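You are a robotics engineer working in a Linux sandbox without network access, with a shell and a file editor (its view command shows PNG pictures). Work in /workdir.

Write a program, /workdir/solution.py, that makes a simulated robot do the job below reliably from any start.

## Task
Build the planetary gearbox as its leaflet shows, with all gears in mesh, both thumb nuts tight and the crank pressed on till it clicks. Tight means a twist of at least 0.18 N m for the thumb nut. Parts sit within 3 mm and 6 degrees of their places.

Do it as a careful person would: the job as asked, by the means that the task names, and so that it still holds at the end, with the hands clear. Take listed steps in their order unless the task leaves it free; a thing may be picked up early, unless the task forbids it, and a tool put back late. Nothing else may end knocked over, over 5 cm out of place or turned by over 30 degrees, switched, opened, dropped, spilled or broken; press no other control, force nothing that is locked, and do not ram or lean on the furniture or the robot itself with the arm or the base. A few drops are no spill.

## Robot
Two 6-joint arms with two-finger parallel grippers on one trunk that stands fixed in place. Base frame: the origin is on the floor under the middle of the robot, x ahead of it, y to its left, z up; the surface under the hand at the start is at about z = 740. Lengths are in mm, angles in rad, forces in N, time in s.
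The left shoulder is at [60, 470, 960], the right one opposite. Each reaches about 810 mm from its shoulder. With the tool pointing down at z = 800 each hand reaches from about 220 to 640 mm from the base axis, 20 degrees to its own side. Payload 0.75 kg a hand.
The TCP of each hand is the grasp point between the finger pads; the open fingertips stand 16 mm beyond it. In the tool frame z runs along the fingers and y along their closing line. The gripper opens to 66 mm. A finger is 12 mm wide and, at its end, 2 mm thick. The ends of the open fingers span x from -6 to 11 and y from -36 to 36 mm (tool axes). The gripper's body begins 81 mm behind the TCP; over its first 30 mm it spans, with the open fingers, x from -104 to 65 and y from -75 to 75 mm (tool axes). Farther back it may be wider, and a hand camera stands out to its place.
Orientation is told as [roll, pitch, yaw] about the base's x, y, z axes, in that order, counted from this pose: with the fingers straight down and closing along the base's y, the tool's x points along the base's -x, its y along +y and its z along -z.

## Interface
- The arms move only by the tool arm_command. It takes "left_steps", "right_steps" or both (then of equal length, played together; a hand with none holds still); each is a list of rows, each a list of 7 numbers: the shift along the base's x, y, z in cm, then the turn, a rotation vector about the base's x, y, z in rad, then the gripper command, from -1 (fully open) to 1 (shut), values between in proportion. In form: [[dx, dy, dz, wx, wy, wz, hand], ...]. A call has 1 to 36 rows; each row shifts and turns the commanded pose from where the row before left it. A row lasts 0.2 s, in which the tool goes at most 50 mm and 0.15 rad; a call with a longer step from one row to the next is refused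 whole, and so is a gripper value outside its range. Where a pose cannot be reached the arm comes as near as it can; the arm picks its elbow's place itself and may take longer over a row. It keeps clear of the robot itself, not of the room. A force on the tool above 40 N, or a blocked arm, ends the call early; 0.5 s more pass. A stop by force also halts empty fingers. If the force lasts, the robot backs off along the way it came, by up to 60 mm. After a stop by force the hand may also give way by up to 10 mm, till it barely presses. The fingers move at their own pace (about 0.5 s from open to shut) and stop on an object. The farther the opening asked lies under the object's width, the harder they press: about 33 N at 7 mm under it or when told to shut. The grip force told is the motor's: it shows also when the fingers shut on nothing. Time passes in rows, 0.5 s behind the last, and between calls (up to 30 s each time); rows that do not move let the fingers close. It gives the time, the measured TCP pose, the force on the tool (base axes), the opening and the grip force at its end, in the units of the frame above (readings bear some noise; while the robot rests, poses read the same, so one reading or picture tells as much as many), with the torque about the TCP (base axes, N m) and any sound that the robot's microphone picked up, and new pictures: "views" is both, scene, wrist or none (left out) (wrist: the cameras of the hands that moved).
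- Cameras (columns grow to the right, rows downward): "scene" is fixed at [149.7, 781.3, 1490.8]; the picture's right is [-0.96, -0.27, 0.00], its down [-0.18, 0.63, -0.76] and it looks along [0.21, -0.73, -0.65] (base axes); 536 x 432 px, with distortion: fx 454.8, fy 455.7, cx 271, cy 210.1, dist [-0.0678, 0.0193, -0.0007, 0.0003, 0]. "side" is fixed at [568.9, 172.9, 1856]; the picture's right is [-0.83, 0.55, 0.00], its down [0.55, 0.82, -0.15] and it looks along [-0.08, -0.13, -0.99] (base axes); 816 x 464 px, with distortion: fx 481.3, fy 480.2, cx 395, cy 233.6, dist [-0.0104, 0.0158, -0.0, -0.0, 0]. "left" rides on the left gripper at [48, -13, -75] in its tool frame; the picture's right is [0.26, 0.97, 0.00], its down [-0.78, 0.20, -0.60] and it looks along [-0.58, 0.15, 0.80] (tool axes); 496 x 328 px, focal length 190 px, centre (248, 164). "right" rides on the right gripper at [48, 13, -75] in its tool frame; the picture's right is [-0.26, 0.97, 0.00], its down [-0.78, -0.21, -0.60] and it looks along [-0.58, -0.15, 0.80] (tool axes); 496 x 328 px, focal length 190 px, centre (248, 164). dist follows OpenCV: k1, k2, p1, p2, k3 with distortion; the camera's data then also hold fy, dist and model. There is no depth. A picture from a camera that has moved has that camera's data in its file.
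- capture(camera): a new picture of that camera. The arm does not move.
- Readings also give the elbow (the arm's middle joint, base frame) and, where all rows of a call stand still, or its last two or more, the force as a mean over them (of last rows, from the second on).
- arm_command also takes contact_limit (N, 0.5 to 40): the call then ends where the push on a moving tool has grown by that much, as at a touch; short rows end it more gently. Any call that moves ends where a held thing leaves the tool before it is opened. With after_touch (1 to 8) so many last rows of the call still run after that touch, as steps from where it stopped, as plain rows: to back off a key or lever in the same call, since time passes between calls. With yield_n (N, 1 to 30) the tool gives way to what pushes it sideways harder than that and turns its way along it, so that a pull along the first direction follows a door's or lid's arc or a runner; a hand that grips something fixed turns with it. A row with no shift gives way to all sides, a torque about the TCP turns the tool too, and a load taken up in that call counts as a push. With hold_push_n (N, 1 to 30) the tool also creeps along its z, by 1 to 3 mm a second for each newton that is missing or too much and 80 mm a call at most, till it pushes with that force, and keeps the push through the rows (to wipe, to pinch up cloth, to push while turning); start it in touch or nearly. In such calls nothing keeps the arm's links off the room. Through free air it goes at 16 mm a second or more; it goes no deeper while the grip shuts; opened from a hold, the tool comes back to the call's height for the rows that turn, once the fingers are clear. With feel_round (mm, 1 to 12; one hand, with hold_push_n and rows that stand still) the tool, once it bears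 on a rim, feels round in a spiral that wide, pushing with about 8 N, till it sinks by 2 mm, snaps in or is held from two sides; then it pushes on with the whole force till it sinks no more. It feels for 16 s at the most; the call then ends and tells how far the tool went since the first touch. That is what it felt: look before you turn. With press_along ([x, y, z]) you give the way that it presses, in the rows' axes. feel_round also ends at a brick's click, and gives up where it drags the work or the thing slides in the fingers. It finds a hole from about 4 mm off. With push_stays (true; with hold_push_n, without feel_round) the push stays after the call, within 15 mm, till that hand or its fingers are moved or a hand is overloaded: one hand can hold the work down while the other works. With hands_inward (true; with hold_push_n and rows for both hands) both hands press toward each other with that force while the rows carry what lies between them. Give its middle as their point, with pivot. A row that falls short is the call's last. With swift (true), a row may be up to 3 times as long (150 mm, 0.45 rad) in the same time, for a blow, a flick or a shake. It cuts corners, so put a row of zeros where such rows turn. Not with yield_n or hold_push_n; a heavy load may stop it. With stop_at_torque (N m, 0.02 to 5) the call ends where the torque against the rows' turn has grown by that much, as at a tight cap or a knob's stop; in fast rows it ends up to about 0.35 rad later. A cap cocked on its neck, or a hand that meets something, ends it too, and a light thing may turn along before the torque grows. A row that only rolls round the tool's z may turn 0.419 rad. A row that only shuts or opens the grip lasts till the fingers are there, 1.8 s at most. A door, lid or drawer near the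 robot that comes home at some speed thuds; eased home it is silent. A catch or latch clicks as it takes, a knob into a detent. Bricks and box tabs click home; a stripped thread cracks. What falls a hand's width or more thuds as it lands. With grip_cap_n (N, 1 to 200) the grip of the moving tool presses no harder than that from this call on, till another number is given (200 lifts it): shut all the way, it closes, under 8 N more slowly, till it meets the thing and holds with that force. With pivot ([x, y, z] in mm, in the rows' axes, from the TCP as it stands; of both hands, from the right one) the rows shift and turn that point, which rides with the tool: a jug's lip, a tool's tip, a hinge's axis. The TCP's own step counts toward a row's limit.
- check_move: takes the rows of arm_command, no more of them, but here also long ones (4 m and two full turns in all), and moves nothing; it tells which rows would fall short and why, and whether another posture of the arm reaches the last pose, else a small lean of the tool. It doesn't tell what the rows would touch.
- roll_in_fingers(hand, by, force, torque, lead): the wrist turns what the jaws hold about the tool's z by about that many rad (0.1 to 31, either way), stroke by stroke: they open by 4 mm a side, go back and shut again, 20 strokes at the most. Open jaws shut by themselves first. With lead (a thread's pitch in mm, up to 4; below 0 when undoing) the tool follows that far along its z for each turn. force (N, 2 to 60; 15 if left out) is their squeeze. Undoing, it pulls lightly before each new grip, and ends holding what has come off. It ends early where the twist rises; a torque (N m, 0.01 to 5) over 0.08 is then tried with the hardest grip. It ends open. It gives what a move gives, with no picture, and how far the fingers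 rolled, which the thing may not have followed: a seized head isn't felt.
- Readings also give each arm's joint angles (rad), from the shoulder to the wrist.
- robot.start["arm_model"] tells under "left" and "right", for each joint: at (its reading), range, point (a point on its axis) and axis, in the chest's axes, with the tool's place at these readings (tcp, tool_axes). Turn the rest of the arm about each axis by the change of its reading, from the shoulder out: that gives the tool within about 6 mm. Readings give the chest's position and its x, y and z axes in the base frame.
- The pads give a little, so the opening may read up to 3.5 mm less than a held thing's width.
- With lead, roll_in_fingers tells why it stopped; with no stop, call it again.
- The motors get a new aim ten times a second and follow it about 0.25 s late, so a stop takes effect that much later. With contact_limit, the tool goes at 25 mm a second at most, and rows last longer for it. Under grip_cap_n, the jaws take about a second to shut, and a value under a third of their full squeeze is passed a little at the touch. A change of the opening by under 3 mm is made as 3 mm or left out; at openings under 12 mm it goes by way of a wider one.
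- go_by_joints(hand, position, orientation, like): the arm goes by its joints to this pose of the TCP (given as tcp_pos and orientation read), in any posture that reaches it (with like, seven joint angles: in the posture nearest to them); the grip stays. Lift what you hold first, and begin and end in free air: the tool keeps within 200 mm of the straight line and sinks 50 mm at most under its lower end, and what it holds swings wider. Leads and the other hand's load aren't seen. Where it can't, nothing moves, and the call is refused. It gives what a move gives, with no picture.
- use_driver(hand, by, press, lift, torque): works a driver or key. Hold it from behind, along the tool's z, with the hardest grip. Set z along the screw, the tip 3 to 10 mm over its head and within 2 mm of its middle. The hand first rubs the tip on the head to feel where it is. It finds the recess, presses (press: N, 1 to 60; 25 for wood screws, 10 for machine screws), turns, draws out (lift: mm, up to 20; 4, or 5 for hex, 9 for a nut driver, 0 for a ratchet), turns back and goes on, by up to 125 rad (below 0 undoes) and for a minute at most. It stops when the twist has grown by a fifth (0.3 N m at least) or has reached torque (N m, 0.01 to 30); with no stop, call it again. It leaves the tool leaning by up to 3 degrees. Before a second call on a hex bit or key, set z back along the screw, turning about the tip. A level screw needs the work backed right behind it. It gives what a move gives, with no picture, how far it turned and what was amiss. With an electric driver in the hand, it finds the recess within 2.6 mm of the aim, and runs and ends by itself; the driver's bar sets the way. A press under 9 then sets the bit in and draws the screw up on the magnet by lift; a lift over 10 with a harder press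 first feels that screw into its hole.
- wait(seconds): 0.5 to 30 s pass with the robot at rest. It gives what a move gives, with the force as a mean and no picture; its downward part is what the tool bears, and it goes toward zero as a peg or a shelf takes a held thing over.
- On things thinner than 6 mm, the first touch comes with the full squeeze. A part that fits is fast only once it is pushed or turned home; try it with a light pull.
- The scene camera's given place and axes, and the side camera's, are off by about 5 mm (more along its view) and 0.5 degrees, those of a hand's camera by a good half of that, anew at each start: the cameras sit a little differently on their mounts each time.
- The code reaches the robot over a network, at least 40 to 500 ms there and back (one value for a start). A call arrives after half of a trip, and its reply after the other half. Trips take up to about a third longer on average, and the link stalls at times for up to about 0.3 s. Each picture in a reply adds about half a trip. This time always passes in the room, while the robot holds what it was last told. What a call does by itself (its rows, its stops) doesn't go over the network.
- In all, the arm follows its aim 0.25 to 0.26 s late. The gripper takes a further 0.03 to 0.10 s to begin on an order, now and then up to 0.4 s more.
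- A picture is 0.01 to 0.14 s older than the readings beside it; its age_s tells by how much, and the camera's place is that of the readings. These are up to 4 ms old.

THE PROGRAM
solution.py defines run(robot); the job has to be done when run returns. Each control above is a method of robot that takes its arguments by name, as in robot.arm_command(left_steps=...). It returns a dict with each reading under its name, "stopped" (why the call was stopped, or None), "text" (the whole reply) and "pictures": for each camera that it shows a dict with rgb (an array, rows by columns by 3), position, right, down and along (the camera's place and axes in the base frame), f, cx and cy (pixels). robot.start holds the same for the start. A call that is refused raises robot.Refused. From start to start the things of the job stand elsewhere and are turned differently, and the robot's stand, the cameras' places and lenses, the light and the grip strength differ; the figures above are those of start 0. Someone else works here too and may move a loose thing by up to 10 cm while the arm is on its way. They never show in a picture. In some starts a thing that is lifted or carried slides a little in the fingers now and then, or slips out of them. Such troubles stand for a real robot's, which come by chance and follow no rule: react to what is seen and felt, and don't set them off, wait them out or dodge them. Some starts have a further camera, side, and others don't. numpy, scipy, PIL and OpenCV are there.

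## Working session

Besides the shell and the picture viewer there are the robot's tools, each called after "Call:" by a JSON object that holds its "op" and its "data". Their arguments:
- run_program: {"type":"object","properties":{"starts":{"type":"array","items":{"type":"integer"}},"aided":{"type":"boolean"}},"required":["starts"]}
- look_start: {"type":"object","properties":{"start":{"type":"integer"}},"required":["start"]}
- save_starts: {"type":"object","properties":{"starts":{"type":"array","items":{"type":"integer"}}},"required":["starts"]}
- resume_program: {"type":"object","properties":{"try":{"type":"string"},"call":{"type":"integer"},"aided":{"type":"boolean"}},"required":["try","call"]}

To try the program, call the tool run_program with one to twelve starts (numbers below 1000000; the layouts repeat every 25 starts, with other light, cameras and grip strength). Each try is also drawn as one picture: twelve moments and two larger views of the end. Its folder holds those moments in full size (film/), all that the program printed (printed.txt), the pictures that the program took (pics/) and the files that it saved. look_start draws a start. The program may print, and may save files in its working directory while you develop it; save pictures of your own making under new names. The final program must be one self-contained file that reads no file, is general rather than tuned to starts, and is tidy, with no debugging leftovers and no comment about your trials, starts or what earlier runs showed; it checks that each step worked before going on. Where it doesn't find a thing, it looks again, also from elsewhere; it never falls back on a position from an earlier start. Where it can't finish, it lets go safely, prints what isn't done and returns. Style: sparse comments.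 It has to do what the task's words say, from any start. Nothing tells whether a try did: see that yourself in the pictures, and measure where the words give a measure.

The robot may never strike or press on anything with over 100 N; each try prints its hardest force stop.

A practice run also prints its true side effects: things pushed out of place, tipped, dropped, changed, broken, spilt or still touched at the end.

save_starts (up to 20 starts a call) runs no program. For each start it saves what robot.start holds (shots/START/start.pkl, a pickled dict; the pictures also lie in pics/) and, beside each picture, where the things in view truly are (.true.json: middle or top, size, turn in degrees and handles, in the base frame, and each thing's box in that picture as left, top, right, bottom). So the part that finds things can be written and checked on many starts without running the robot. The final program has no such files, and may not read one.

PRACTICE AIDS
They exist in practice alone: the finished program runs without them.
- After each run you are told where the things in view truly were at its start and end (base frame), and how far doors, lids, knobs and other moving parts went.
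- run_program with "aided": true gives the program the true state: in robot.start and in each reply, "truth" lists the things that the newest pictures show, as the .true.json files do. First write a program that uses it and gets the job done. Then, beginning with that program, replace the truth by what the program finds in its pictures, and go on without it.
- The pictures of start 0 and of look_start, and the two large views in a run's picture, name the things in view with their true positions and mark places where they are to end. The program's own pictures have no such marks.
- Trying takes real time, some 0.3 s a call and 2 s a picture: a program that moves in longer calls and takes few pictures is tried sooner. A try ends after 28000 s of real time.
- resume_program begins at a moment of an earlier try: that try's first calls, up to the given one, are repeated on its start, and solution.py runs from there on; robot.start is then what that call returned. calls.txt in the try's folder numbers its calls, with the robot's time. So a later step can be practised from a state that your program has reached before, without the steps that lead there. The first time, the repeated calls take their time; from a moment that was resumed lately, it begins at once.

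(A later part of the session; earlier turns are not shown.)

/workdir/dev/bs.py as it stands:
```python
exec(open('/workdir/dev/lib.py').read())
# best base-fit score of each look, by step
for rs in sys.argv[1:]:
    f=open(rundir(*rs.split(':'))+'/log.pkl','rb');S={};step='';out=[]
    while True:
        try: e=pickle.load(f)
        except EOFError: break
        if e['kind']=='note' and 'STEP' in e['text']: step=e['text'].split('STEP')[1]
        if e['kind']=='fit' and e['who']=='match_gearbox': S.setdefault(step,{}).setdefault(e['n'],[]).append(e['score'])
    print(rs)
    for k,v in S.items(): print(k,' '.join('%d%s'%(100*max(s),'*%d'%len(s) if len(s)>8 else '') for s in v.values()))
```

Call:
{"op": "run_program", "data": {"starts": [15,20,23,24,1,2,3,19]}}

```text
start 15: the program ran to its end; ended at 951 s after 382 calls; force stops 1, the hardest at 40 N; side effects: none; picture: runs/043_start15/film.png
truly, at the start (base frame, mm): gearbox base middle [554.0, -36.0, 786.0], turned 39.0 degrees; thrust bearing middle [409.0, 122.0, 744.0], turned -55.0 degrees; pulley carrier middle [657.0, -375.0, 755.0], turned -106.0 degrees; geared carrier middle [495.0, -189.0, 756.0], turned 64.0 degrees; ring gear middle [553.0, 161.0, 750.0], turned -50.0 degrees; ring gear middle [354.0, 318.0, 750.0], turned -10.0 degrees; planet gear middle [488.0, -453.0, 747.0], turned 6.0 degrees; planet gear middle [593.0, -185.0, 747.0], turned -125.0 degrees; planet gear middle [308.0, -349.0, 747.0], turned -39.0 degrees; planet gear middle [541.0, -350.0, 747.0], turned -132.0 degrees; planet gear middle [389.0, -202.0, 747.0], turned -35.0 degrees; planet gear middle [315.0, -201.0, 747.0], turned 48.0 degrees; sun gear middle [584.0, -245.0, 758.0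], turned -105.0 degrees; bridge bar middle [278.0, 115.0, 744.0], turned -88.0 degrees; thumb nut middle [551.0, 340.0, 747.0], turned 147.0 degrees; thumb nut middle [674.0, 371.0, 747.0], turned -128.0 degrees
truly, at the end (base frame, mm): gearbox base middle [348.0, -4.0, 786.0], turned 38.0 degrees; thrust bearing middle [327.0, 63.0, 744.0], turned -74.0 degrees; pulley carrier middle [657.0, -375.0, 755.0], turned -106.0 degrees; geared carrier middle [495.0, -189.0, 756.0], turned 64.0 degrees; ring gear middle [553.0, 161.0, 750.0], turned -50.0 degrees; ring gear middle [354.0, 318.0, 750.0], turned -10.0 degrees; planet gear middle [488.0, -453.0, 747.0], turned 6.0 degrees; planet gear middle [593.0, -185.0, 747.0], turned -125.0 degrees; planet gear middle [308.0, -349.0, 747.0], turned -39.0 degrees; planet gear middle [541.0, -350.0, 747.0], turned -132.0 degrees; planet gear middle [389.0, -202.0, 747.0], turned -35.0 degrees; planet gear middle [315.0, -201.0, 747.0], turned 48.0 degrees; sun gear middle [584.0, -245.0, 758.0], turned -105.0 degrees; bridge bar middle [286.0, 155.0, 744.0], turned -88.0 degrees; thumb nut middle [551.0, 340.0, 747.0], turned 147.0 degrees; thumb nut middle [674.0, 371.0, 747.0], turned -128.0 degrees
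[108] TROUBLE the bearing isn't where it was | [151] TROUBLE the bearing isn't where it was | [195] TROUBLE the bearing isn't where it was | [249] STOP stopped in row 6 (left hand): the force on the tool passed its limit at 40 N (the readings are from after the stop); the commanded | [249] TROUBLE the left hand was stopped: stopped in row 6 (left hand): the force on the tool passed its limit at 40 N (the readings are from after the stop); the commanded pose is now the measured one | [292] TROUBLE the bearing isn't where it was | [336] TROUBLE the bearing isn't where it was | [380] TROUBLE the bearing isn't where it was | FAILED at the bearing: the bearing isn't where it was

start 20: the program ran to its end; ended at 2288 s after 1056 calls; force stops 0; side effects: none; picture: runs/043_start20/film.png
truly, at the start (base frame, mm): gearbox base middle [381.0, 130.0, 786.0], turned 67.0 degrees; thrust bearing middle [307.0, 258.0, 744.0], turned 96.0 degrees; pulley carrier middle [430.0, -40.0, 755.0], turned 3.0 degrees; geared carrier middle [553.0, 86.0, 756.0], turned -33.0 degrees; ring gear middle [524.0, 326.0, 750.0], turned 1.0 degrees; ring gear middle [333.0, 398.0, 750.0], turned 122.0 degrees; planet gear middle [411.0, -164.0, 747.0], turned 169.0 degrees; planet gear middle [240.0, -169.0, 747.0], turned 71.0 degrees; planet gear middle [223.0, -95.0, 747.0], turned 76.0 degrees; planet gear middle [505.0, -264.0, 747.0], turned 61.0 degrees; planet gear middle [247.0, 130.0, 747.0], turned -42.0 degrees; planet gear middle [373.0, -262.0, 747.0], turned -106.0 degrees; sun gear middle [566.0, -109.0, 758.0], turned -168.0 degrees; bridge bar middle [269.0, -28.0, 744.0], turned -7.0 degrees; thumb nut middle [512.0, 454.0, 747.0], turned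 -150.0 degrees; thumb nut middle [548.0, 205.0, 747.0], turned -75.0 degrees
truly, at the end (base frame, mm): gearbox base middle [329.0, 2.0, 786.0], turned 34.0 degrees; thrust bearing middle [329.0, 2.0, 754.0], turned 13.0 degrees; pulley carrier middle [336.0, 2.0, 774.0], turned 3.0 degrees; geared carrier middle [333.0, -4.0, 792.0], turned -60.0 degrees; ring gear middle [329.0, 2.0, 801.0], turned 35.0 degrees; ring gear middle [329.0, 2.0, 781.0], turned 35.0 degrees; planet gear middle [313.0, 27.0, 783.0], turned 172.0 degrees; planet gear middle [344.0, 28.0, 803.0], turned 179.0 degrees; planet gear middle [344.0, -24.0, 803.0], turned 178.0 degrees; planet gear middle [299.0, 2.0, 803.0], turned 149.0 degrees; planet gear middle [315.0, -25.0, 783.0], turned -69.0 degrees; sun gear middle [329.0, 2.0, 814.0], turned -164.0 degrees; bridge bar middle [329.0, 2.0, 815.0], turned 35.0 degrees; thumb nut middle [381.0, 37.0, 826.0], turned 100.0 degrees; thumb nut middle [278.0, -33.0, 826.0], turned -154.0 degrees; hand crank middle [322.0, -11.0, 837.0], turned -116.0 degrees
[217] slid ring [ 0.2 -0.1  0.1] [ 0.4 -3.2 -2.7] | [329] feel planet | [522] feel planet | [537] feel planet | [540] reaim [ -6.1  -7.  -18.3] | [606] feel sun | [1052] heard snap [ 1.3  2.9 24.9] | DONE

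start 23: the program ran to its end; ended at 2110 s after 993 calls; force stops 0; side effects: none; picture: runs/043_start23/film.png
truly, at the start (base frame, mm): gearbox base middle [506.0, 110.0, 786.0], turned 4.0 degrees; thrust bearing middle [270.0, 106.0, 744.0], turned 79.0 degrees; pulley carrier middle [408.0, -397.0, 755.0], turned 73.0 degrees; geared carrier middle [461.0, -75.0, 756.0], turned -79.0 degrees; ring gear middle [519.0, 266.0, 750.0], turned 89.0 degrees; ring gear middle [338.0, 341.0, 750.0], turned 31.0 degrees; planet gear middle [565.0, -74.0, 747.0], turned -101.0 degrees; planet gear middle [473.0, -267.0, 747.0], turned -47.0 degrees; planet gear middle [343.0, 6.0, 747.0], turned -13.0 degrees; planet gear middle [241.0, -174.0, 747.0], turned 61.0 degrees; planet gear middle [399.0, 12.0, 747.0], turned 2.0 degrees; planet gear middle [319.0, -201.0, 747.0], turned -59.0 degrees; sun gear middle [428.0, -194.0, 758.0], turned 141.0 degrees; bridge bar middle [297.0, 161.0, 744.0], turned -177.0 degrees; thumb nut middle [630.0, 311.0, 747.0], turned -86.0 degrees; thumb nut middle [358.0, 216.0, 747.0], turned -24.0 degrees
truly, at the end (base frame, mm): gearbox base middle [348.0, 2.0, 786.0], turned 30.0 degrees; thrust bearing middle [347.0, 2.0, 755.0], turned 124.0 degrees; pulley carrier middle [327.0, -142.0, 760.0], turned 141.0 degrees; geared carrier middle [461.0, -75.0, 756.0], turned -79.0 degrees; ring gear middle [519.0, 266.0, 750.0], turned 89.0 degrees; ring gear middle [338.0, 341.0, 750.0], turned 31.0 degrees; planet gear middle [565.0, -74.0, 747.0], turned -101.0 degrees; planet gear middle [473.0, -267.0, 747.0], turned -47.0 degrees; planet gear middle [391.0, -116.0, 747.0], turned -13.0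 degrees; planet gear middle [241.0, -174.0, 747.0], turned 61.0 degrees; planet gear middle [423.0, 216.0, 747.0], turned 2.0 degrees; planet gear middle [319.0, -201.0, 747.0], turned -59.0 degrees; sun gear middle [428.0, -194.0, 758.0], turned 141.0 degrees; bridge bar middle [297.0, 161.0, 744.0], turned -177.0 degrees; thumb nut middle [630.0, 311.0, 747.0], turned -86.0 degrees; thumb nut middle [358.0, 216.0, 747.0], turned -24.0 degrees
 hand): the held thing left the tool; the commanded pose is now the measured one | [303] search 16 ['green'] | [305] stands green 14.9 False score 0.00 [-0.1 -0.1] None | [310] TROUBLE the green wasn't gripped | [438] search 16 ['green'] | [440] stands green 14.4 False score 0.00 [-0. -0.] None | [447] TROUBLE the green wasn't gripped | [575] search 16 ['green'] | [577] stands green 14.5 False score 0.00 [-0.1 -0. ] None | [583] TROUBLE the green wasn't gripped | [711] search 16 ['green'] | [713] stands green 13.7 False score 0.00 [-0.1  0.1] None | [718] TROUBLE the green wasn't gripped | [846] search 16 ['green'] | [848] stands green 13.2 False score 0.00 [-0.   0.1] None | [854] TROUBLE the green wasn't gripped | [982] search 16 ['green'] | [984] stands green 14.7 False score 0.00 [-0.1  0. ] None | [991] TROUBLE the green wasn't gripped | FAILED at the green: the green wasn't gripped

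start 24: the program ran to its end; ended at 3570 s after 1506 calls; force stops 0; side effects: none; picture: runs/043_start24/film.png
truly, at the start (base frame, mm): gearbox base middle [617.0, 36.0, 786.0], turned 168.0 degrees; thrust bearing middle [424.0, -60.0, 744.0], turned 24.0 degrees; pulley carrier middle [756.0, -325.0, 755.0], turned -53.0 degrees; geared carrier middle [474.0, -154.0, 756.0], turned 9.0 degrees; ring gear middle [646.0, 209.0, 750.0], turned 24.0 degrees; ring gear middle [461.0, 202.0, 750.0], turned -4.0 degrees; planet gear middle [691.0, -169.0, 747.0], turned -167.0 degrees; planet gear middle [358.0, -91.0, 747.0], turned -120.0 degrees; planet gear middle [490.0, -334.0, 747.0], turned -67.0 degrees; planet gear middle [567.0, -284.0, 747.0], turned -101.0 degrees; planet gear middle [546.0, -96.0, 747.0], turned -167.0 degrees; planet gear middle [483.0, 64.0, 747.0], turned 73.0 degrees; sun gear middle [314.0, -162.0, 758.0], turned 93.0 degrees; bridge bar middle [374.0, 46.0, 744.0], turned 142.0 degrees; thumb nut middle [652.0, 375.0, 747.0], turned -136.0 degrees; thumb nut middle [520.0, 383.0, 747.0], turned 174.0 degrees
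truly, at the end (base frame, mm): gearbox base middle [351.0, -21.0, 786.0], turned -154.0 degrees; thrust bearing middle [351.0, -21.0, 754.0], turned 22.0 degrees; pulley carrier middle [357.0, -24.0, 774.0], turned -27.0 degrees; geared carrier middle [352.0, -14.0, 792.0], turned 85.0 degrees; ring gear middle [350.0, -21.0, 801.0], turned 26.0 degrees; ring gear middle [350.0, -21.0, 781.0], turned 27.0 degrees; planet gear middle [691.0, -169.0, 747.0], turned -167.0 degrees; planet gear middle [326.0, -37.0, 783.0], turned -156.0 degrees; planet gear middle [378.0, -35.0, 783.0], turned -125.0 degrees; planet gear middle [375.0, -38.0, 803.0], turned -110.0 degrees; planet gear middle [322.0, -10.0, 783.0], turned 32.0 degrees; planet gear middle [349.0, 10.0, 783.0], turned -149.0 degrees; sun gear middle [314.0, -162.0, 758.0], turned 93.0 degrees; bridge bar middle [456.0, 328.0, 744.0], turned 161.0 degrees; thumb nut middle [652.0, 375.0, 747.0], turned -136.0 degrees; thumb nut middle [520.0, 383.0, 747.0], turned 174.0 degrees
] None | [679] TROUBLE the planet wasn't gripped | [807] search 16 ['planet'] | [809] stands planet -1.2 False score 0.17 [ 1.  -0.3] None | [819] TROUBLE the planet wasn't gripped | [947] search 16 ['planet'] | [949] stands planet -9.2 False score 0.13 [0.1 0.4] None | [956] TROUBLE the planet wasn't gripped | [1084] search 16 ['planet'] | [1086] stands planet -8.4 False score 0.16 [-0.4 -0.4] None | [1093] TROUBLE the planet wasn't gripped | [1221] search 16 ['planet'] | [1223] stands planet -9.6 False score 0.15 [-0.2 -0. ] None | [1230] TROUBLE the planet wasn't gripped | [1358] search 16 ['planet'] | [1360] stands planet 6.8 False score 0.12 [ 1.2 -2. ] None | [1367] TROUBLE the planet wasn't gripped | [1495] search 16 ['planet']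 | [1497] stands planet -10.4 False score 0.16 [-0.3  0. ] None | [1504] TROUBLE the planet wasn't gripped | FAILED at the planet: the planet wasn't gripped

start 1: the program ran to its end; ended at 2207 s after 1024 calls; force stops 0; side effects: none; picture: runs/043_start1/film.png
truly, at the start (base frame, mm): gearbox base middle [514.0, -29.0, 786.0], turned -152.0 degrees; thrust bearing middle [652.0, -61.0, 744.0], turned -131.0 degrees; pulley carrier middle [624.0, -482.0, 755.0], turned 166.0 degrees; geared carrier middle [331.0, 103.0, 756.0], turned -164.0 degrees; ring gear middle [586.0, 152.0, 750.0], turned -9.0 degrees; ring gear middle [349.0, 232.0, 750.0], turned -168.0 degrees; planet gear middle [632.0, -234.0, 747.0], turned 177.0 degrees; planet gear middle [670.0, -297.0, 747.0], turned -131.0 degrees; planet gear middle [296.0, -229.0, 747.0], turned 172.0 degrees; planet gear middle [429.0, -320.0, 747.0], turned 28.0 degrees; planet gear middle [501.0, -205.0, 747.0], turned 114.0 degrees; planet gear middle [575.0, -318.0, 747.0], turned -103.0 degrees; sun gear middle [303.0, -167.0, 758.0], turned 161.0 degrees; bridge bar middle [325.0, 10.0, 744.0], turned 3.0 degrees; thumb nut middle [561.0, 324.0, 747.0], turned 57.0 degrees; hand crank middle [421.0, -171.0, 750.0], turned 27.0 degrees
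truly, at the end (base frame, mm): gearbox base middle [345.0, -6.0, 786.0], turned -170.0 degrees; thrust bearing middle [345.0, -6.0, 754.0], turned -132.0 degrees; pulley carrier middle [338.0, -7.0, 774.0], turned -170.0 degrees; geared carrier middle [339.0, -3.0, 792.0], turned 160.0 degrees; ring gear middle [345.0, -6.0, 801.0], turned 10.0 degrees; ring gear middle [346.0, -6.0, 781.0], turned 10.0 degrees; planet gear middle [368.0, 13.0, 803.0], turned -153.0 degrees; planet gear middle [317.0, 5.0, 803.0], turned 27.0 degrees; planet gear middle [350.0, -35.0, 803.0], turned 146.0 degrees; planet gear middle [355.0, 22.0, 783.0], turned 86.0 degrees; planet gear middle [316.0, -11.0, 783.0], turned 86.0 degrees; planet gear middle [364.0, -29.0, 783.0], turned 176.0 degrees; sun gear middle [345.0, -6.0, 814.0], turned -172.0 degrees; bridge bar middle [346.0, -5.0, 815.0], turned 10.0 degrees; thumb nut middle [406.0, 5.0, 826.0], turned 120.0 degrees; thumb nut middle [284.0, -16.0, 826.0], turned -63.0 degrees
[137] feel bearing | [286] feel planet | [311] feel planet | [572] slid bridge [ 0.1  0.2 -0. ] [ 0.3 -4.7  0.2] | [1020] heard snap [ 3.2  4.9 24.8] | DONE

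start 2: the program ran to its end; ended at 2354 s after 1020 calls; force stops 0; side effects: none; picture: runs/043_start2/film.png
truly, at the start (base frame, mm): gearbox base middle [455.0, 68.0, 786.0], turned -93.0 degrees; thrust bearing middle [629.0, -109.0, 744.0], turned -57.0 degrees; pulley carrier middle [685.0, -182.0, 755.0], turned 7.0 degrees; geared carrier middle [355.0, -246.0, 756.0], turned 147.0 degrees; ring gear middle [556.0, 275.0, 750.0], turned 94.0 degrees; ring gear middle [379.0, 245.0, 750.0], turned 175.0 degrees; planet gear middle [584.0, 127.0, 747.0], turned -63.0 degrees; planet gear middle [498.0, -238.0, 747.0], turned -168.0 degrees; planet gear middle [555.0, -6.0, 747.0], turned 88.0 degrees; planet gear middle [612.0, -234.0, 747.0], turned 94.0 degrees; planet gear middle [320.0, -111.0, 747.0], turned 154.0 degrees; planet gear middle [544.0, -322.0, 747.0], turned -41.0 degrees; sun gear middle [285.0, 38.0, 758.0], turned -109.0 degrees; bridge bar middle [353.0, 81.0, 744.0], turned -94.0 degrees; thumb nut middle [446.0, 441.0, 747.0], turned -94.0 degrees; thumb nut middle [638.0, 164.0, 747.0], turned 8.0 degrees
truly, at the end (base frame, mm): gearbox base middle [335.0, 12.0, 786.0], turned -167.0 degrees; thrust bearing middle [335.0, 12.0, 754.0], turned -57.0 degrees; pulley carrier middle [341.0, 13.0, 774.0], turned 12.0 degrees; geared carrier middle [333.0, 19.0, 792.0], turned 104.0 degrees; ring gear middle [335.0, 12.0, 801.0], turned 12.0 degrees; ring gear middle [335.0, 12.0, 781.0], turned -168.0 degrees; planet gear middle [313.0, -9.0, 803.0], turned 175.0 degrees; planet gear middle [314.0, 34.0, 783.0], turned -63.0 degrees; planet gear middle [328.0, 41.0, 803.0], turned 25.0 degrees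; planet gear middle [363.0, 4.0, 803.0], turned 55.0 degrees; planet gear middle [364.0, 18.0, 783.0], turned 87.0 degrees; planet gear middle [325.0, -17.0, 783.0], turned 27.0 degrees; sun gear middle [335.0, 12.0, 814.0], turned -132.0 degrees; bridge bar middle [335.0, 12.0, 815.0], turned 12.0 degrees; thumb nut middle [396.0, 26.0, 826.0], turned 158.0 degrees; thumb nut middle [275.0, -1.0, 826.0], turned -45.0 degrees
[219] slid ring [0.6 0.1 0.6] [-0.   0.   1.7] | [286] feel planet | [337] feel red | [1016] heard snap [ 3.9  7.1 23.4] | DONE

start 3: the program ran to its end; ended at 2249 s after 1031 calls; force stops 0; side effects: none; picture: runs/043_start3/film.png
truly, at the start (base frame, mm): gearbox base middle [481.0, -7.0, 786.0], turned -87.0 degrees; thrust bearing middle [652.0, -77.0, 744.0], turned 126.0 degrees; pulley carrier middle [409.0, -469.0, 755.0], turned -107.0 degrees; geared carrier middle [617.0, -233.0, 756.0], turned -65.0 degrees; ring gear middle [555.0, 165.0, 750.0], turned -87.0 degrees; ring gear middle [343.0, 189.0, 750.0], turned 115.0 degrees; planet gear middle [371.0, -168.0, 747.0], turned -107.0 degrees; planet gear middle [689.0, -380.0, 747.0], turned 170.0 degrees; planet gear middle [412.0, -337.0, 747.0], turned 88.0 degrees; planet gear middle [426.0, -258.0, 747.0], turned 85.0 degrees; planet gear middle [534.0, -187.0, 747.0], turned 17.0 degrees; planet gear middle [309.0, -234.0, 747.0], turned 114.0 degrees; sun gear middle [509.0, -350.0, 758.0], turned 19.0 degrees; bridge bar middle [310.0, 11.0, 744.0], turned -125.0 degrees; thumb nut middle [457.0, 288.0, 747.0], turned 37.0 degrees; thumb nut middle [564.0, 274.0, 747.0], turned 68.0 degrees
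truly, at the end (base frame, mm): gearbox base middle [342.0, 18.0, 786.0], turned -134.0 degrees; thrust bearing middle [341.0, 18.0, 754.0], turned 160.0 degrees; geared carrier middle [344.0, 12.0, 792.0], turned -66.0 degrees; ring gear middle [342.0, 18.0, 801.0], turned -134.0 degrees; ring gear middle [341.0, 17.0, 781.0], turned 46.0 degrees; planet gear middle [364.0, -2.0, 783.0], turned 146.0 degrees; planet gear middle [312.0, 21.0, 803.0], turned -16.0 degrees; planet gear middle [347.0, 47.0, 783.0], turned 147.0 degrees; planet gear middle [313.0, 8.0, 783.0], turned 57.0 degrees; planet gear middle [354.0, -9.0, 803.0], turned 105.0 degrees; planet gear middle [359.0, 42.0, 803.0], turned 134.0 degrees; sun gear middle [341.0, 18.0, 814.0], turned 48.0 degrees; bridge bar middle [342.0, 18.0, 815.0], turned -133.0 degrees; thumb nut middle [385.0, 63.0, 826.0], turned -50.0 degrees; thumb nut middle [299.0, -27.0, 826.0], turned 8.0 degrees; hand crank middle [352.0, 28.0, 837.0], turned 46.0 degrees
[207] slid ring [1.1 0.4 1.8] [-0.2  1.8 -3.3] | [485] feel planet | [531] feel planet | [561] feel sun | [574] feel sun | [1027] heard snap [-1.7 -3.  21.3] | DONE

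start 19: the program ran to its end; ended at 1156 s after 515 calls; force stops 0; side effects: none; picture: runs/043_start19/film.png
truly, at the start (base frame, mm): gearbox base middle [518.0, 33.0, 786.0], turned 116.0 degrees; thrust bearing middle [341.0, -295.0, 744.0], turned 57.0 degrees; pulley carrier middle [571.0, -150.0, 755.0], turned 11.0 degrees; geared carrier middle [328.0, -81.0, 756.0], turned -52.0 degrees; ring gear middle [540.0, 219.0, 750.0], turned -89.0 degrees; ring gear middle [349.0, 192.0, 750.0], turned -91.0 degrees; planet gear middle [581.0, -285.0, 747.0], turned 141.0 degrees; planet gear middle [421.0, -336.0, 747.0], turned 79.0 degrees; planet gear middle [495.0, -150.0, 747.0], turned 49.0 degrees; planet gear middle [509.0, -261.0, 747.0], turned -136.0 degrees; planet gear middle [284.0, -311.0, 747.0], turned -57.0 degrees; planet gear middle [465.0, -470.0, 747.0], turned 173.0 degrees; sun gear middle [387.0, -234.0, 758.0], turned -99.0 degrees; bridge bar middle [341.0, 36.0, 744.0], turned 159.0 degrees; thumb nut middle [672.0, 255.0, 747.0], turned -62.0 degrees; thumb nut middle [566.0, 371.0, 747.0], turned -14.0 degrees
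truly, at the end (base frame, mm): gearbox base middle [345.0, 1.0, 786.0], turned 40.0 degrees; thrust bearing middle [377.0, 19.0, 755.0], turned 79.0 degrees; pulley carrier middle [571.0, -150.0, 755.0], turned 11.0 degrees; geared carrier middle [427.0, -173.0, 756.0], turned -53.0 degrees; ring gear middle [540.0, 219.0, 750.0], turned -89.0 degrees; ring gear middle [349.0, 192.0, 750.0], turned -91.0 degrees; planet gear middle [581.0, -285.0, 747.0], turned 141.0 degrees; planet gear middle [421.0, -336.0, 747.0], turned 79.0 degrees; planet gear middle [495.0, -150.0, 747.0], turned 49.0 degrees; planet gear middle [509.0, -261.0, 747.0], turned -136.0 degrees; planet gear middle [284.0, -311.0, 747.0], turned -57.0 degrees; planet gear middle [465.0, -470.0, 747.0], turned 173.0 degrees; sun gear middle [387.0, -234.0, 758.0], turned -99.0 degrees; bridge bar middle [418.0, 329.0, 744.0], turned 179.0 degrees; thumb nut middle [672.0, 255.0, 747.0], turned -62.0 degrees; thumb nut middle [566.0, 371.0, 747.0], turned -14.0 degrees
[190] feel bearing | [192] reaim [  0.3 -15.9 -19.5] | [217] stands bearing 16.4 False score 0.27 [-0.   0.5] None | [224] TROUBLE the bearing wasn't gripped | [295] TROUBLE the bearing isn't where it was | [340] TROUBLE the bearing isn't where it was | [383] TROUBLE the bearing isn't where it was | [425] TROUBLE there is no way to move the bearing | [469] TROUBLE the bearing isn't where it was | [513] TROUBLE the bearing isn't where it was | FAILED at the bearing: the bearing isn't where it was
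```

```bash
cd /workdir; cat runs/043_start15/notes.txt | cut -c1-200 | head -40; echo; cat runs/043_start19/notes.txt | cut -c1-200 | head -70
```

```text
[0] STEP 0 finding the parts
[49] search 17 []
[49] crank [(2, array([349.3,  15.4]), 98)] leaflet [ 737.4 -154.7  740. ] [706.7 284.3 740. ]
[49] STEP 1 placing the base
[58] pick crank left lean 0 at [349.9  15.2 752. ] w 11.3 cost 1.5
[63] lower crank short -1.4 miss [ 1.2 -0.5] F [-6.8  6.3  9.3]
[66] put [350.  166.8 752. ]
[75] pick bridge left lean 0 at [281.6 113.7 739.8] w 34.8 cost 1.8
[80] lower bridge short -0.3 miss [ 0.9 -1.9] F [-6.1  6.4 14.4]
[83] put [290.  151.8 740. ]
[92] pick base right lean -22 at [556.7 -34.4 740.1] w 9.4 cost 3.0
[105] STEP 2 the bearing
[108] TROUBLE the bearing isn't where it was
[149] search 17 []
[151] TROUBLE the bearing isn't where it was
[193] search 17 []
[195] TROUBLE the bearing isn't where it was
[237] search 17 []
[249] STOP stopped in row 6 (left hand): the force on the tool passed its limit at 40 N (the readings are from after the stop); the commanded
[249] TROUBLE the left hand was stopped: stopped in row 6 (left hand): the force on the tool passed its limit at 40 N (the readings are from after the stop); the commanded pose is now the measured one
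[290] search 17 []
[292] TROUBLE the bearing isn't where it was
[334] search 17 []
[336] TROUBLE the bearing isn't where it was
[378] search 17 []
[380] TROUBLE the bearing isn't where it was
[380] TROUBLE the bearing isn't where it was

[0] STEP 0 finding the parts
[91] search 17 []
[91] crank [(2, array([ 305.4, -157.5]), -15)] leaflet [ 674.  -258.5  740. ] [720.  179.1 740. ]
[91] STEP 1 placing the base
[102] pick bridge left lean 0 at [347.7  33.7 739.9] w 34.8 cost 1.3
[107] lower bridge short -0.5 miss [-0.6 -0.7] F [-3.2  1.6 11.2]
[110] put [427.5 326.  740. ]
[125] pick red right lean 0 at [329.9 -76.4 741.5] w 52.4 cost 1.6
[131] lower red short 0.2 miss [-0.2 -0.8] F [-1.7 -0.5  8.5]
[134] put [ 427.5 -169.   740. ]
[146] pick base left lean -22 at [524.8  30.2 739.9] w 9.5 cost 2.7
[159] STEP 2 the bearing
[173] pick bearing right lean 0 at [ 346.5 -296.5  740. ] w 22.1 cost 1.1
[189] lower bearing short 53.7 miss [-0.4 -1.5] F [ 0.2  2.2 11.7]
[190] feel ['the right tool went since the first touch: [-3.3, -6.3, -0.2]'] True
[192] reaim [  0.3 -15.9 -19.5]
[194] reaim [2.8 2.9 6.2]
[195] reaim [-2.   1.2 -0.8]
[213] lower bearing short -0.0 miss [-1.5  0.7] F [-4.4 -7.7  6. ]
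[213] inserted bearing [ 0.6 -1.5 -0. ]
[217] stands bearing 16.4 False score 0.27 [-0.   0.5] None
[224] TROUBLE the bearing wasn't gripped
[268] search 17 []
[280] pick base right lean 0 at [348.8 -27.4 741.3] w 9.5 cost 1.1
[295] TROUBLE the bearing isn't where it was
[337] search 17 []
[340] TROUBLE the bearing isn't where it was
[381] search 17 []
[383] TROUBLE the bearing isn't where it was
[425] search 17 []
[425] TROUBLE there is no way to move the bearing
[467] search 17 []
[469] TROUBLE the bearing isn't where it was
[511] search 17 []
[513] TROUBLE the bearing isn't where it was
[513] TROUBLE the bearing isn't where it was
```

```bash
cd /workdir; cat runs/043_start23/notes.txt | cut -c1-200 | head -40; echo; cat runs/043_start24/notes.txt | cut -c1-200 | sed -n '30,110p'; cat dev/show.py dev/seg.py
```

```text
[0] STEP 0 finding the parts
[49] search 17 []
[49] crank [(2, array([286.4, -92.7]), 40)] leaflet [ 687.7 -267.2  740. ] [611.3 166.1 740. ]
[49] STEP 1 placing the base
[57] pick planet left lean 0 at [401.2  14.3 741.5] w 32.1 cost 1.5
[62] lower planet short -0.3 miss [-0.2 -0.2] F [-0.9 -0.2  8.7]
[65] put [425.  216.5 740. ]
[80] pick planet right lean 0 at [347.3   8.6 739.5] w 32.1 cost 1.3
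[86] lower planet short -0.1 miss [-0.9 -0.7] F [-0.1  0.8  9.3]
[89] put [ 395.  -113.5  740. ]
[98] pick crank right lean 0 at [288.3 -91.9 750.9] w 11.3 cost 1.9
[103] lower crank short -0.8 miss [0.9 1.3] F [-3.  -3.2 14.8]
[106] put [ 350.  -263.5  752. ]
[116] pick base left lean 0 at [508.4 112.6 740.1] w 9.5 cost 1.3
[129] STEP 2 the bearing
[142] pick bearing left lean 0 at [272.5 104.7 739.9] w 22.4 cost 1.9
[159] lower bearing short -1.0 miss [-0.2  1.2] F [ 0.7 -1.6  6.9]
[159] inserted bearing [-0.5 -1.2 -1. ]
[163] stands bearing 4.4 True score 0.78 [-0.7  0.2] None
[163] STEP 3 the green
[174] pick green right lean 0 at [ 410.8 -401.1  742.1] w 52.4 cost 1.6
[175] STOP stopped in row 19 (right hand): the held thing left the tool; the commanded pose is now the measured one
[175] heard thud [0.5 1.3 0.5]
[175] TROUBLE the right arm was stopped on its way: stopped in row 19 (right hand): the held thing left the tool; the commanded pose is now the measured one
[303] search 16 ['green']
[305] stands green 14.9 False score 0.00 [-0.1 -0.1] None
[310] TROUBLE the green wasn't gripped
[438] search 16 ['green']
[440] stands green 14.4 False score 0.00 [-0. -0.] None
[447] TROUBLE the green wasn't gripped
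[575] search 16 ['green']
[577] stands green 14.5 False score 0.00 [-0.1 -0. ] None
[583] TROUBLE the green wasn't gripped
[711] search 16 ['green']
[713] stands green 13.7 False score 0.00 [-0.1  0.1] None
[718] TROUBLE the green wasn't gripped
[846] search 16 ['green']
[848] stands green 13.2 False score 0.00 [-0.   0.1] None
[854] TROUBLE the green wasn't gripped
[982] search 16 ['green']

[248] inserted green [-0.3 -1.2 -0.1]
[252] stands green -0.5 True score 0.58 [ 0.6 -0.3] None
[252] STEP 4 the ring
[255] TROUBLE the ring isn't where it was
[298] search 17 []
[308] pick ring left lean 0 at [381.1 234.5 740.7] w 10.9 cost 2.9
[334] lower ring short 0.1 miss [0.6 0.6] F [-5.5  7.5  4.8]
[334] inserted ring [0.8 0.3 0.1]
[338] stands ring 1.0 True score 0.73 [ 0.1 -0.5] None
[338] STEP 5 the planet
[352] pick planet right lean 0 at [ 491.4 -331.5  740.2] w 32.2 cost 1.0
[365] lower planet short 4.7 miss [-1.3  0.8] F [0.5 0.1 8. ]
[366] STOP stopped in row 5 (right hand): it sank and bears again, or is held from two sides; the commanded pose is now the measured one
[366] feel ['the right tool went since the first touch: [-0.5, -1.1, -6.2]'] False
[366] inserted planet [-0.1  1.8  2.3]
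[370] stands planet -0.5 True score 0.65 [ 0.1 -0.3] None
[370] STEP 6 the planet
[378] pick planet left lean 0 at [364.2 134.2 740.2] w 31.9 cost 1.0
[399] lower planet short -1.6 miss [-0.6  0.5] F [ 0.7 -0.6 -1.8]
[399] inserted planet [-0.4  0.7  2.4]
[403] stands planet -0.4 True score 0.61 [0.2 0.3] None
[403] STEP 7 the planet
[412] pick planet right lean 0 at [ 382.1 -120.9  740. ] w 32.2 cost 1.0
[427] lower planet short -2.0 miss [-0.4 -0.7] F [-0.1 -1.1  1.9]
[427] inserted planet [-0.6 -0.5  6.6]
[431] stands planet -1.1 True score 0.61 [1.3 0.5] None
[431] STEP 8 the red
[443] pick red right lean 0 at [ 467.7 -153.3  739.9] w 51.8 cost 1.5
[458] lower red short -0.8 miss [ 0.8 -1.2] F [3.  5.5 8.8]
[458] inserted red [ 0.3 -1.5 -0.9]
[462] stands red 0.0 True score 0.55 [ 0.6 -0.5] None
[462] STEP 9 the ring
[473] pick ring left lean 0 at [643.8 213.6 739.3] w 10.9 cost 6.4
[497] lower ring short 0.5 miss [0.3 0.5] F [-3.2  5.2  2.2]
[497] inserted ring [0.4 0.4 0.5]
[501] stands ring 0.3 True score 0.57 [ 0.2 -0.4] None
[501] STEP 10 the planet
[511] pick planet right lean 0 at [ 568.1 -281.8  740.1] w 31.9 cost 1.2
[522] lower planet short 7.5 miss [ 0.4 -0.5] F [-0.8 -0.3  6.5]
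[523] STOP stopped in row 5 (right hand): it sank and bears again, or is held from two sides; the commanded pose is now the measured one
[523] feel ['the right tool went since the first touch: [-0.5, 1.3, -12.0]'] False
[524] inserted planet [ 0.4 -2.7 -0.2]
[528] stands planet 0.9 True score 0.57 [ 0.1 -0.2] None
[528] STEP 11 the planet
[548] pick planet right lean -12 at [546.9 -93.5 740.2] w 32.2 cost 2.3
[554] lower planet short 0.5 miss [-1.3 -1.3] F [-3.8 -1.7  9.2]
[557] put [ 470.  -135.1  740. ]
[571] pick planet right lean 0 at [ 471.9 -134.3  740. ] w 32.2 cost 1.2
[582] lower planet short 6.4 miss [ 0.5 -2. ] F [-0.8  1.3  9.9]
[583] feel ['the right tool went since the first touch: [-2.8, -9.9, 0.1]'] True
[585] reaim [ -0.1 -11.  -14.9]
[587] reaim [4.4 3.5 3.8]
[588] reaim [-1.2 -0.5  0. ]
[599] lower planet short 6.4 miss [-0.4 -1.6] F [1.1 2.7 8.3]
[600] feel ['the right tool went since the first touch: [0.2, -4.6, -0.1]'] True
[602] reaim [  1.5  -4.  -14.8]
[611] lower planet short 6.5 miss [ 0.8 -1.7] F [-0.8 -1.4  9.9]
[612] feel ['the right tool went since the first touch: [-1.1, -6.0, -0.1]'] True
[614] reaim [ -1.5 -12.2 -14.4]
[616] reaim [1.2 4.  3.8]
[617] reaim [ 1.8 -0.1 -0.1]
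[632] lower planet short 6.6 miss [-0.4 -2.3] F [-1.2 -0.1  9.2]
[633] feel ['the right tool went since the first touch: [0.6, -1.6, -0.2]'] True
[635] reaim [ -6.7  -0.2 -17.4]
[649] lower planet short 6.8 miss [-0.3 -1.8] F [-1.4 -0.4  9. ]
[650] feel ['the right tool went since the first touch: [-2.6, -8.7, 0.6]'] True
[652] reaim [  0.3 -14.6 -15.5]
[654] reaim [0.2 3.9 4.5]
[655] reaim [ 2.8 -1.6 -0.9]
[668] lower planet short 3.1 miss [-0.2 -1.8] F [-0.3  0.5  9.9]
[668] inserted planet [-0.9 -1.7  7.1]
[672] stands planet -2.2 False score 0.26 [ 1.6 -2.7] None
[679] TROUBLE the planet wasn't gripped
[807] search 16 ['planet']
[809] stands planet -1.2 False score 0.17 [ 1.  -0.3] None
[819] TROUBLE the planet wasn't gripped
[947] search 16 ['planet']
[949] stands planet -9.2 False score 0.13 [0.1 0.4] None
[956] TROUBLE the planet wasn't gripped
[1084] search 16 ['planet']
[1086] stands planet -8.4 False score 0.16 [-0.4 -0.4] None
exec(open('/workdir/dev/lib.py').read())
# show.py m|r RUN:START n... : pictures with the best fit of each kind drawn
def grab(rs,ns):
    f=open(rundir(*rs.split(':'))+'/log.pkl','rb');S={};F={};n=0
    while n<=max(ns):
        try: e=pickle.load(f)
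        except EOFError: break
        if e['kind']=='call':
            n=e['n']
            if n in ns and e['name']=='capture': S[n]=e
        if e['kind']=='fit' and n in ns:
            k=(n,e['parts'][0][0])
            if k not in F or e['score']>F[k]['score']: F[k]=e
    return S,F
if __name__=='__main__':
    ims=[];lab=[];sc=float(os.environ.get('SC',1.3));rs=None;jobs=[]
    for a in sys.argv[2:]:
        if ':' in a: jobs.append((a,[]))
        else: jobs[-1][1].append(int(a))
    for rs,ns in jobs:
        S,F=grab(rs,ns)
        for n in S:
            pic=Picture(S[n]['reply']['pictures'][S[n]['args']['camera']])
            items=[(SHAPES[nm],f['T']@p) for (m,_),f in F.items() if m==n for nm,p in f['parts']] if sys.argv[1]=='m' else []
            ims.append(overlay(pic,items,box=sc));lab.append(f'{rs} {n}')
    sheet(ims,2,'/workdir/dev/v/a.png',labels=lab)
exec(open('/workdir/dev/fits.py').read().split("if __name__")[0])
# python3 dev/seg.py RUN:START A B [name]: calls, misses, truth
L=load(*sys.argv[1].split(':'));a,b=int(sys.argv[2]),int(sys.argv[3]);name=sys.argv[4] if len(sys.argv)>4 else None
np.set_printoptions(precision=1)
n=0
for e in L:
    if e['kind']=='call': n=e['n']
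    if not a<=n<=b: continue
    if e['kind']=='call':
        r=e['reply']
        if e['name']=='capture':
            T=[t for t in r.get('truth') or [] if NAMES.get(t['name'])==name]
            print(n,'look',[(t['centre'],t['yaw'],t['tilt']) for t in T][:6])
        else:
            h='left' if 'left_steps' in e['args'] else 'right'
            print(n,h[0],r[h+'_tcp_pos'],'F',r[h+'_ft_force'],'w',r[h+'_gripper_width'],(r['stopped'] or '')[30:70],r.get('heard') or '')
    elif e['kind']=='go': print('     miss',e['miss'],'q1 %.3f'%e['q'][1])
    elif e['kind']=='fit' and e['who'] in('sight','<listcomp>') and e['eye'] is not None: print('     ',e['parts'][0][0],'%.2f %.2f'%(e['score'],e['share']),(e['eye']@e['T'])[:3,3])
    elif e['kind']=='note': print('  >>',e['text'][:110])
```

```bash
cd /workdir; python3 dev/show.py m 043:15 107 108 150 151 194 195 | tail -3; python3 dev/seg.py 043:15 104 108 | cut -c1-160; grep -n "capture" runs/043_start15/calls.txt | sed -n '40,52p' | cut -c1-80
```

```text
104 r [347.7, -9.8, 863.9] F [0.5, 0.3, -3.3] w 24.4  
     miss [-0.5 -1.7 -3.5] q1 0.553
105 look []
      base 0.78 0.72 [351.   -2.9 739.6]
      base 0.78 0.72 [351.   -2.9 739.6]
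  >> [105] STEP 2 the bearing
106 r [295.5, -452.6, 938.1] F [-0.9, 1.4, -2.0] w 24.4  
     miss [-0.  -0.8 -0.4] q1 -0.309
107 l [409.8, 117.7, 799.7] F [0.8, -0.7, 3.3] w 65.8  
     miss [-0.9 -0.8 -0.1] q1 0.690
108 look []
      bearing 0.01 1.00 [411.9 122.4 740. ]
      bearing 0.01 1.00 [414.6 122.5 740. ]
      bearing 0.01 1.00 [411.5 127.2 740. ]
      bearing 0.01 1.00 [407.8 122.3 740. ]
      bearing 0.01 1.00 [411.7 120.6 740. ]
      bearing 0.01 1.00 [411.6 122.1 740. ]
      bearing 0.01 1.00 [412.7 120.7 740. ]
      bearing 0.01 1.00 [411.2 127.3 740. ]
      bearing 0.01 1.00 [407.7 122.  740. ]
      bearing 0.01 1.00 [410.4 116.2 740. ]
  >> [108] TROUBLE the bearing isn't where it was
114:114 257.5 s capture
116:116 260.9 s capture
118:118 264.4 s capture
120:120 268.9 s capture
122:122 272.3 s capture
124:124 275.8 s capture
126:126 279.5 s capture
128:128 282.9 s capture
131:131 290.2 s capture
133:133 293.8 s capture
135:135 297.1 s capture
137:137 300.6 s capture
139:139 304.1 s capture
```

View /workdir/dev/v/a.png

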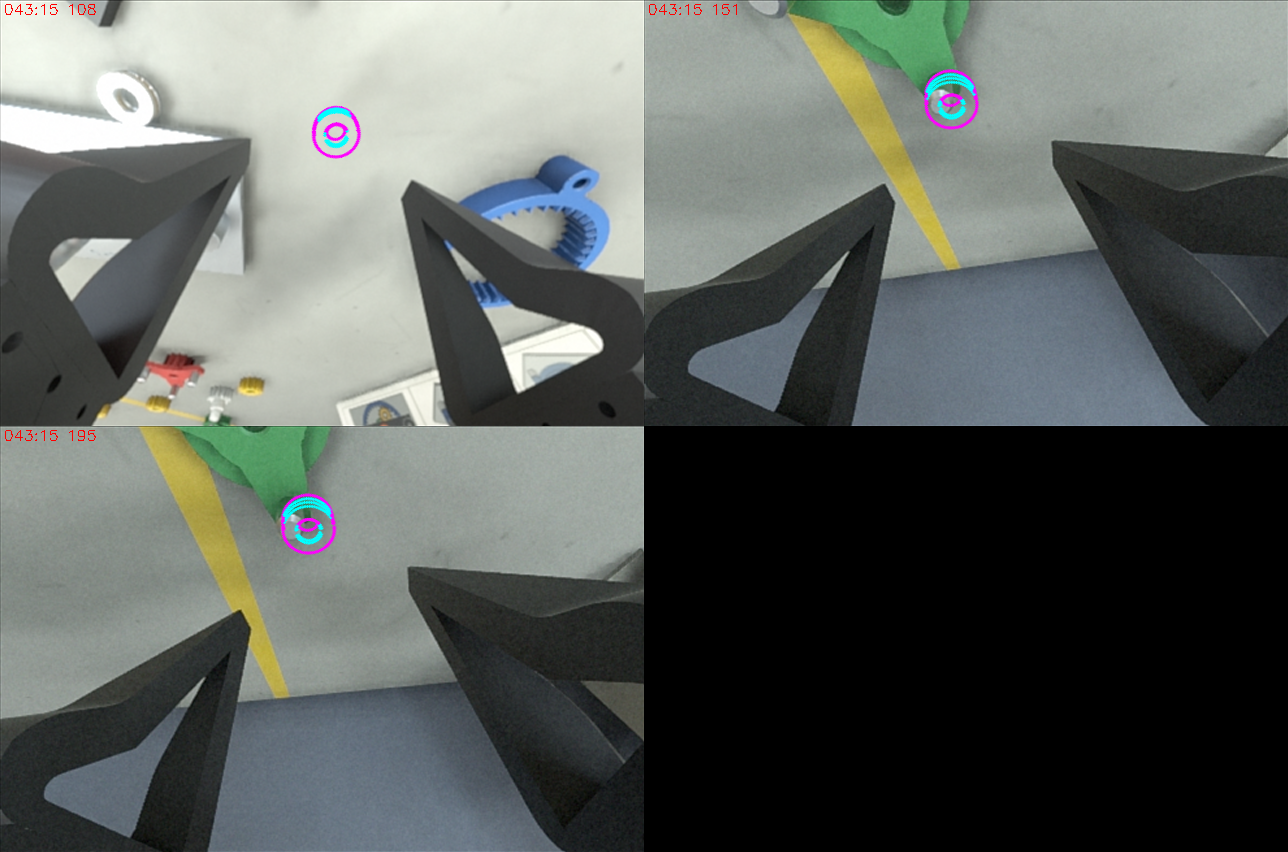

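```bash
cd /workdir; python3 dev/seg.py 043:19 173 218 | cut -c1-160 | grep -v "^      bearing" | head -90; python3 dev/bs.py 043:19 | tail -5 | cut -c1-600
```

```text
173 r [345.1, -295.8, 756.9] F [-1.6, -0.8, 0.4] w 22.1  
  >> [173] pick bearing right lean 0 at [ 346.5 -296.5  740. ] w 22.1 cost 1.1
174 r [347.8, 0.0, 867.4] F [-5.0, -7.0, 0.6] w 22.0  
     miss [-0.9 -2.   1.7] q1 0.824
175 look []
176 r [349.4, 4.0, 842.1] F [-0.3, -0.5, 1.9] w 22.0  
     miss [0.6 1.  3.8] q1 0.856
177 r [348.4, 2.5, 838.1] F [-2.5, -4.1, 0.7] w 22.0  
     miss [-0.4 -0.6 -0.3] q1 0.858
178 look []
179 r [349.8, 3.5, 829.2] F [-1.0, -1.6, 1.6] w 22.0  
     miss [0.5 0.2 0.6] q1 0.879
180 look []
181 r [349.0, 4.1, 830.8] F [1.2, 2.6, 0.8] w 22.0  
     miss [0.2 1.  1.8] q1 0.879
182 r [349.4, 4.1, 830.6] F [0.4, 2.1, 1.1] w 22.0  
     miss [0.6 1.  1.6] q1 0.876
183 r [347.7, 2.7, 827.8] F [-2.0, -2.2, 1.2] w 22.0  
     miss [-1.1 -0.4 -1.2] q1 0.881
184 r [349.4, 2.7, 828.1] F [-0.1, 0.0, 0.6] w 22.0  
     miss [ 0.6 -0.4 -0.9] q1 0.881
185 r [347.3, 3.4, 829.7] F [0.1, -1.7, 1.3] w 22.0  
     miss [-1.5  0.3  0.7] q1 0.876
186 r [348.8, 2.0, 828.0] F [-2.0, -2.9, 0.7] w 22.0  
     miss [-0.  -1.1 -1. ] q1 0.880
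187 r [348.9, 4.6, 830.2] F [0.5, 0.4, 1.9] w 22.0  
     miss [0.1 1.5 1.2] q1 0.880
188 r [349.4, 4.4, 824.1] F [0.8, 2.2, 3.6] w 22.0  
     miss [0.5 1.3 1.9] q1 0.885
189 r [349.3, 4.6, 823.2] F [0.2, 2.2, 11.7] w 21.4  
     miss [0.4 1.5 7.1] q1 0.884
  >> [189] lower bearing short 53.7 miss [-0.4 -1.5] F [ 0.2  2.2 11.7]
190 r [345.4, -2.0, 769.5] F [2.0, 7.2, 5.5] w 21.3  
  >> [190] feel ['the right tool went since the first touch: [-3.3, -6.3, -0.2]'] True
191 r [343.1, -12.4, 783.5] F [2.1, 3.9, -4.9] w 21.3  
     miss [ -2.1 -10.4 -16.2] q1 0.887
192 r [348.7, -13.2, 846.6] F [-4.1, -7.6, 0.4] w 21.3  
  >> [192] reaim [  0.3 -15.9 -19.5]
     miss [  0.  -16.3 -19.3] q1 0.849
193 look []
194 r [359.9, -6.2, 844.4] F [0.9, 2.5, 1.3] w 21.3  
  >> [194] reaim [2.8 2.9 6.2]
     miss [2.8 3.  6.1] q1 0.839
195 r [355.1, -8.0, 837.6] F [-0.1, 1.2, 1.6] w 21.3  
  >> [195] reaim [-2.   1.2 -0.8]
     miss [-2.   1.2 -0.7] q1 0.839
196 r [359.9, -11.6, 838.6] F [1.4, 1.0, 1.3] w 21.3  
     miss [ 2.8 -2.4  0.3] q1 0.838
197 r [356.1, -9.4, 838.9] F [0.6, -0.2, 1.1] w 21.3  
     miss [-1.  -0.2  0.6] q1 0.838
198 look []
199 r [359.2, -11.0, 827.6] F [-1.1, -1.0, 1.5] w 21.3  
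     miss [ 1.3 -1.4 -0.8] q1 0.858
200 r [357.9, -9.0, 828.9] F [-0.5, 0.3, 1.5] w 21.3  
     miss [-0.   0.6  0.5] q1 0.855
201 look []
202 r [360.0, -6.3, 827.0] F [2.3, 2.6, 1.4] w 21.3  
     miss [-1.5 -0.3 -1.7] q1 0.871
203 r [361.6, -6.9, 830.0] F [-0.3, 2.0, 0.5] w 21.3  
     miss [ 0.2 -0.8  1.4] q1 0.869
204 r [361.5, -6.4, 828.4] F [-0.5, -0.8, 1.0] w 21.3  
     miss [ 0.1 -0.4 -0.2] q1 0.873
205 r [361.2, -6.1, 820.2] F [-0.9, -1.5, 1.1] w 21.3  
     miss [-0.3 -0.1 -0.2] q1 0.882
206 r [361.1, -6.2, 812.7] F [0.7, 0.9, 0.2] w 21.3  
     miss [-0.4 -0.2  0.5] q1 0.889
207 r [361.5, -6.1, 806.0] F [-1.7, -2.9, 1.2] w 21.3  
     miss [-0.1 -0.1  1.3] q1 0.902
208 r [360.3, -7.4, 794.8] F [-4.3, -6.4, 0.3] w 21.3  
     miss [-1.3 -1.5 -3.3] q1 0.922
209 r [362.4, -6.6, 788.2] F [0.6, -1.1, 4.5] w 21.3  
     miss [ 0.8 -0.7  1.5] q1 0.932
210 r [364.0, -6.5, 781.5] F [0.2, -1.0, 2.0] w 21.3  
     miss [ 2.3 -0.6  1.3] q1 0.943
211 r [364.1, -6.1, 775.5] F [2.1, 0.3, 3.2] w 21.3  
     miss [ 2.4 -0.2  2. ] q1 0.952
212 r [363.2, -6.6, 769.1] F [1.9, 0.0, 5.8] w 21.3  
     miss [ 1.5 -0.7  1.6] q1 0.964
213 r [363.2, -6.6, 769.1] F [-4.4, -7.7, 6.0] w 21.3  
     miss [ 1.5 -0.7  2.5] q1 0.964
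  >> [213] lower bearing short -0.0 miss [-1.5  0.7] F [-4.4 -7.7  6. ]
  >> [213] inserted bearing [ 0.6 -1.5 -0. ]
214 r [363.0, -6.8, 769.2] F [1.6, 2.1, -1.1] w 21.3  
215 r [362.9, -7.7, 769.4] F [-0.9, -1.8, 0.7] w 29.2  
216 r [361.9, -10.4, 870.3] F [0.5, -0.8, -4.1] w 29.2  
     miss [-0.5 -2.4 -4.2] q1 0.830
217 look []
  >> [217] stands bearing 16.4 False score 0.27 [-0.   0.5] None
218 r [355.8, -13.5, 777.5] F [-0.6, -2.8, 9.9] w 29.2  
     miss [1.2 1.5 8.2] q1 0.901
043:19
 2 the bearing 87 87 88 53*60 48 51 48*25 84
```

```bash
cd /workdir; grep -n "capture" runs/043_start24/calls.txt | awk -F: '$1>=570 && $1<=675' | cut -d: -f1 | tr '\n' ' '; python3 dev/bs.py 043:24 | tail -3 | cut -c1-600; SC=1.3 python3 dev/show.py m 043:24 573 578 586 595 667 672
```

```text
570 573 576 578 586 589 592 603 606 608 615 619 623 636 640 645 653 658 663 672  9 the ring 70 70 70 69
 10 the planet 52 50 48 54
 11 the planet 41*61 41*61 40*61 41*61 40*61 40*61 41*61 40*61 39*61 43*61 40*61 40*61 38*61 37*61 39*61 41*61 39*61 37*61 48*61 61 48 61 48 59 49 60 49 60 49 61 50
```

```bash
cd /workdir; SC=1.3 python3 dev/show.py m 043:24 528 573 578 589 663 672
```

```text
(no output)
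```

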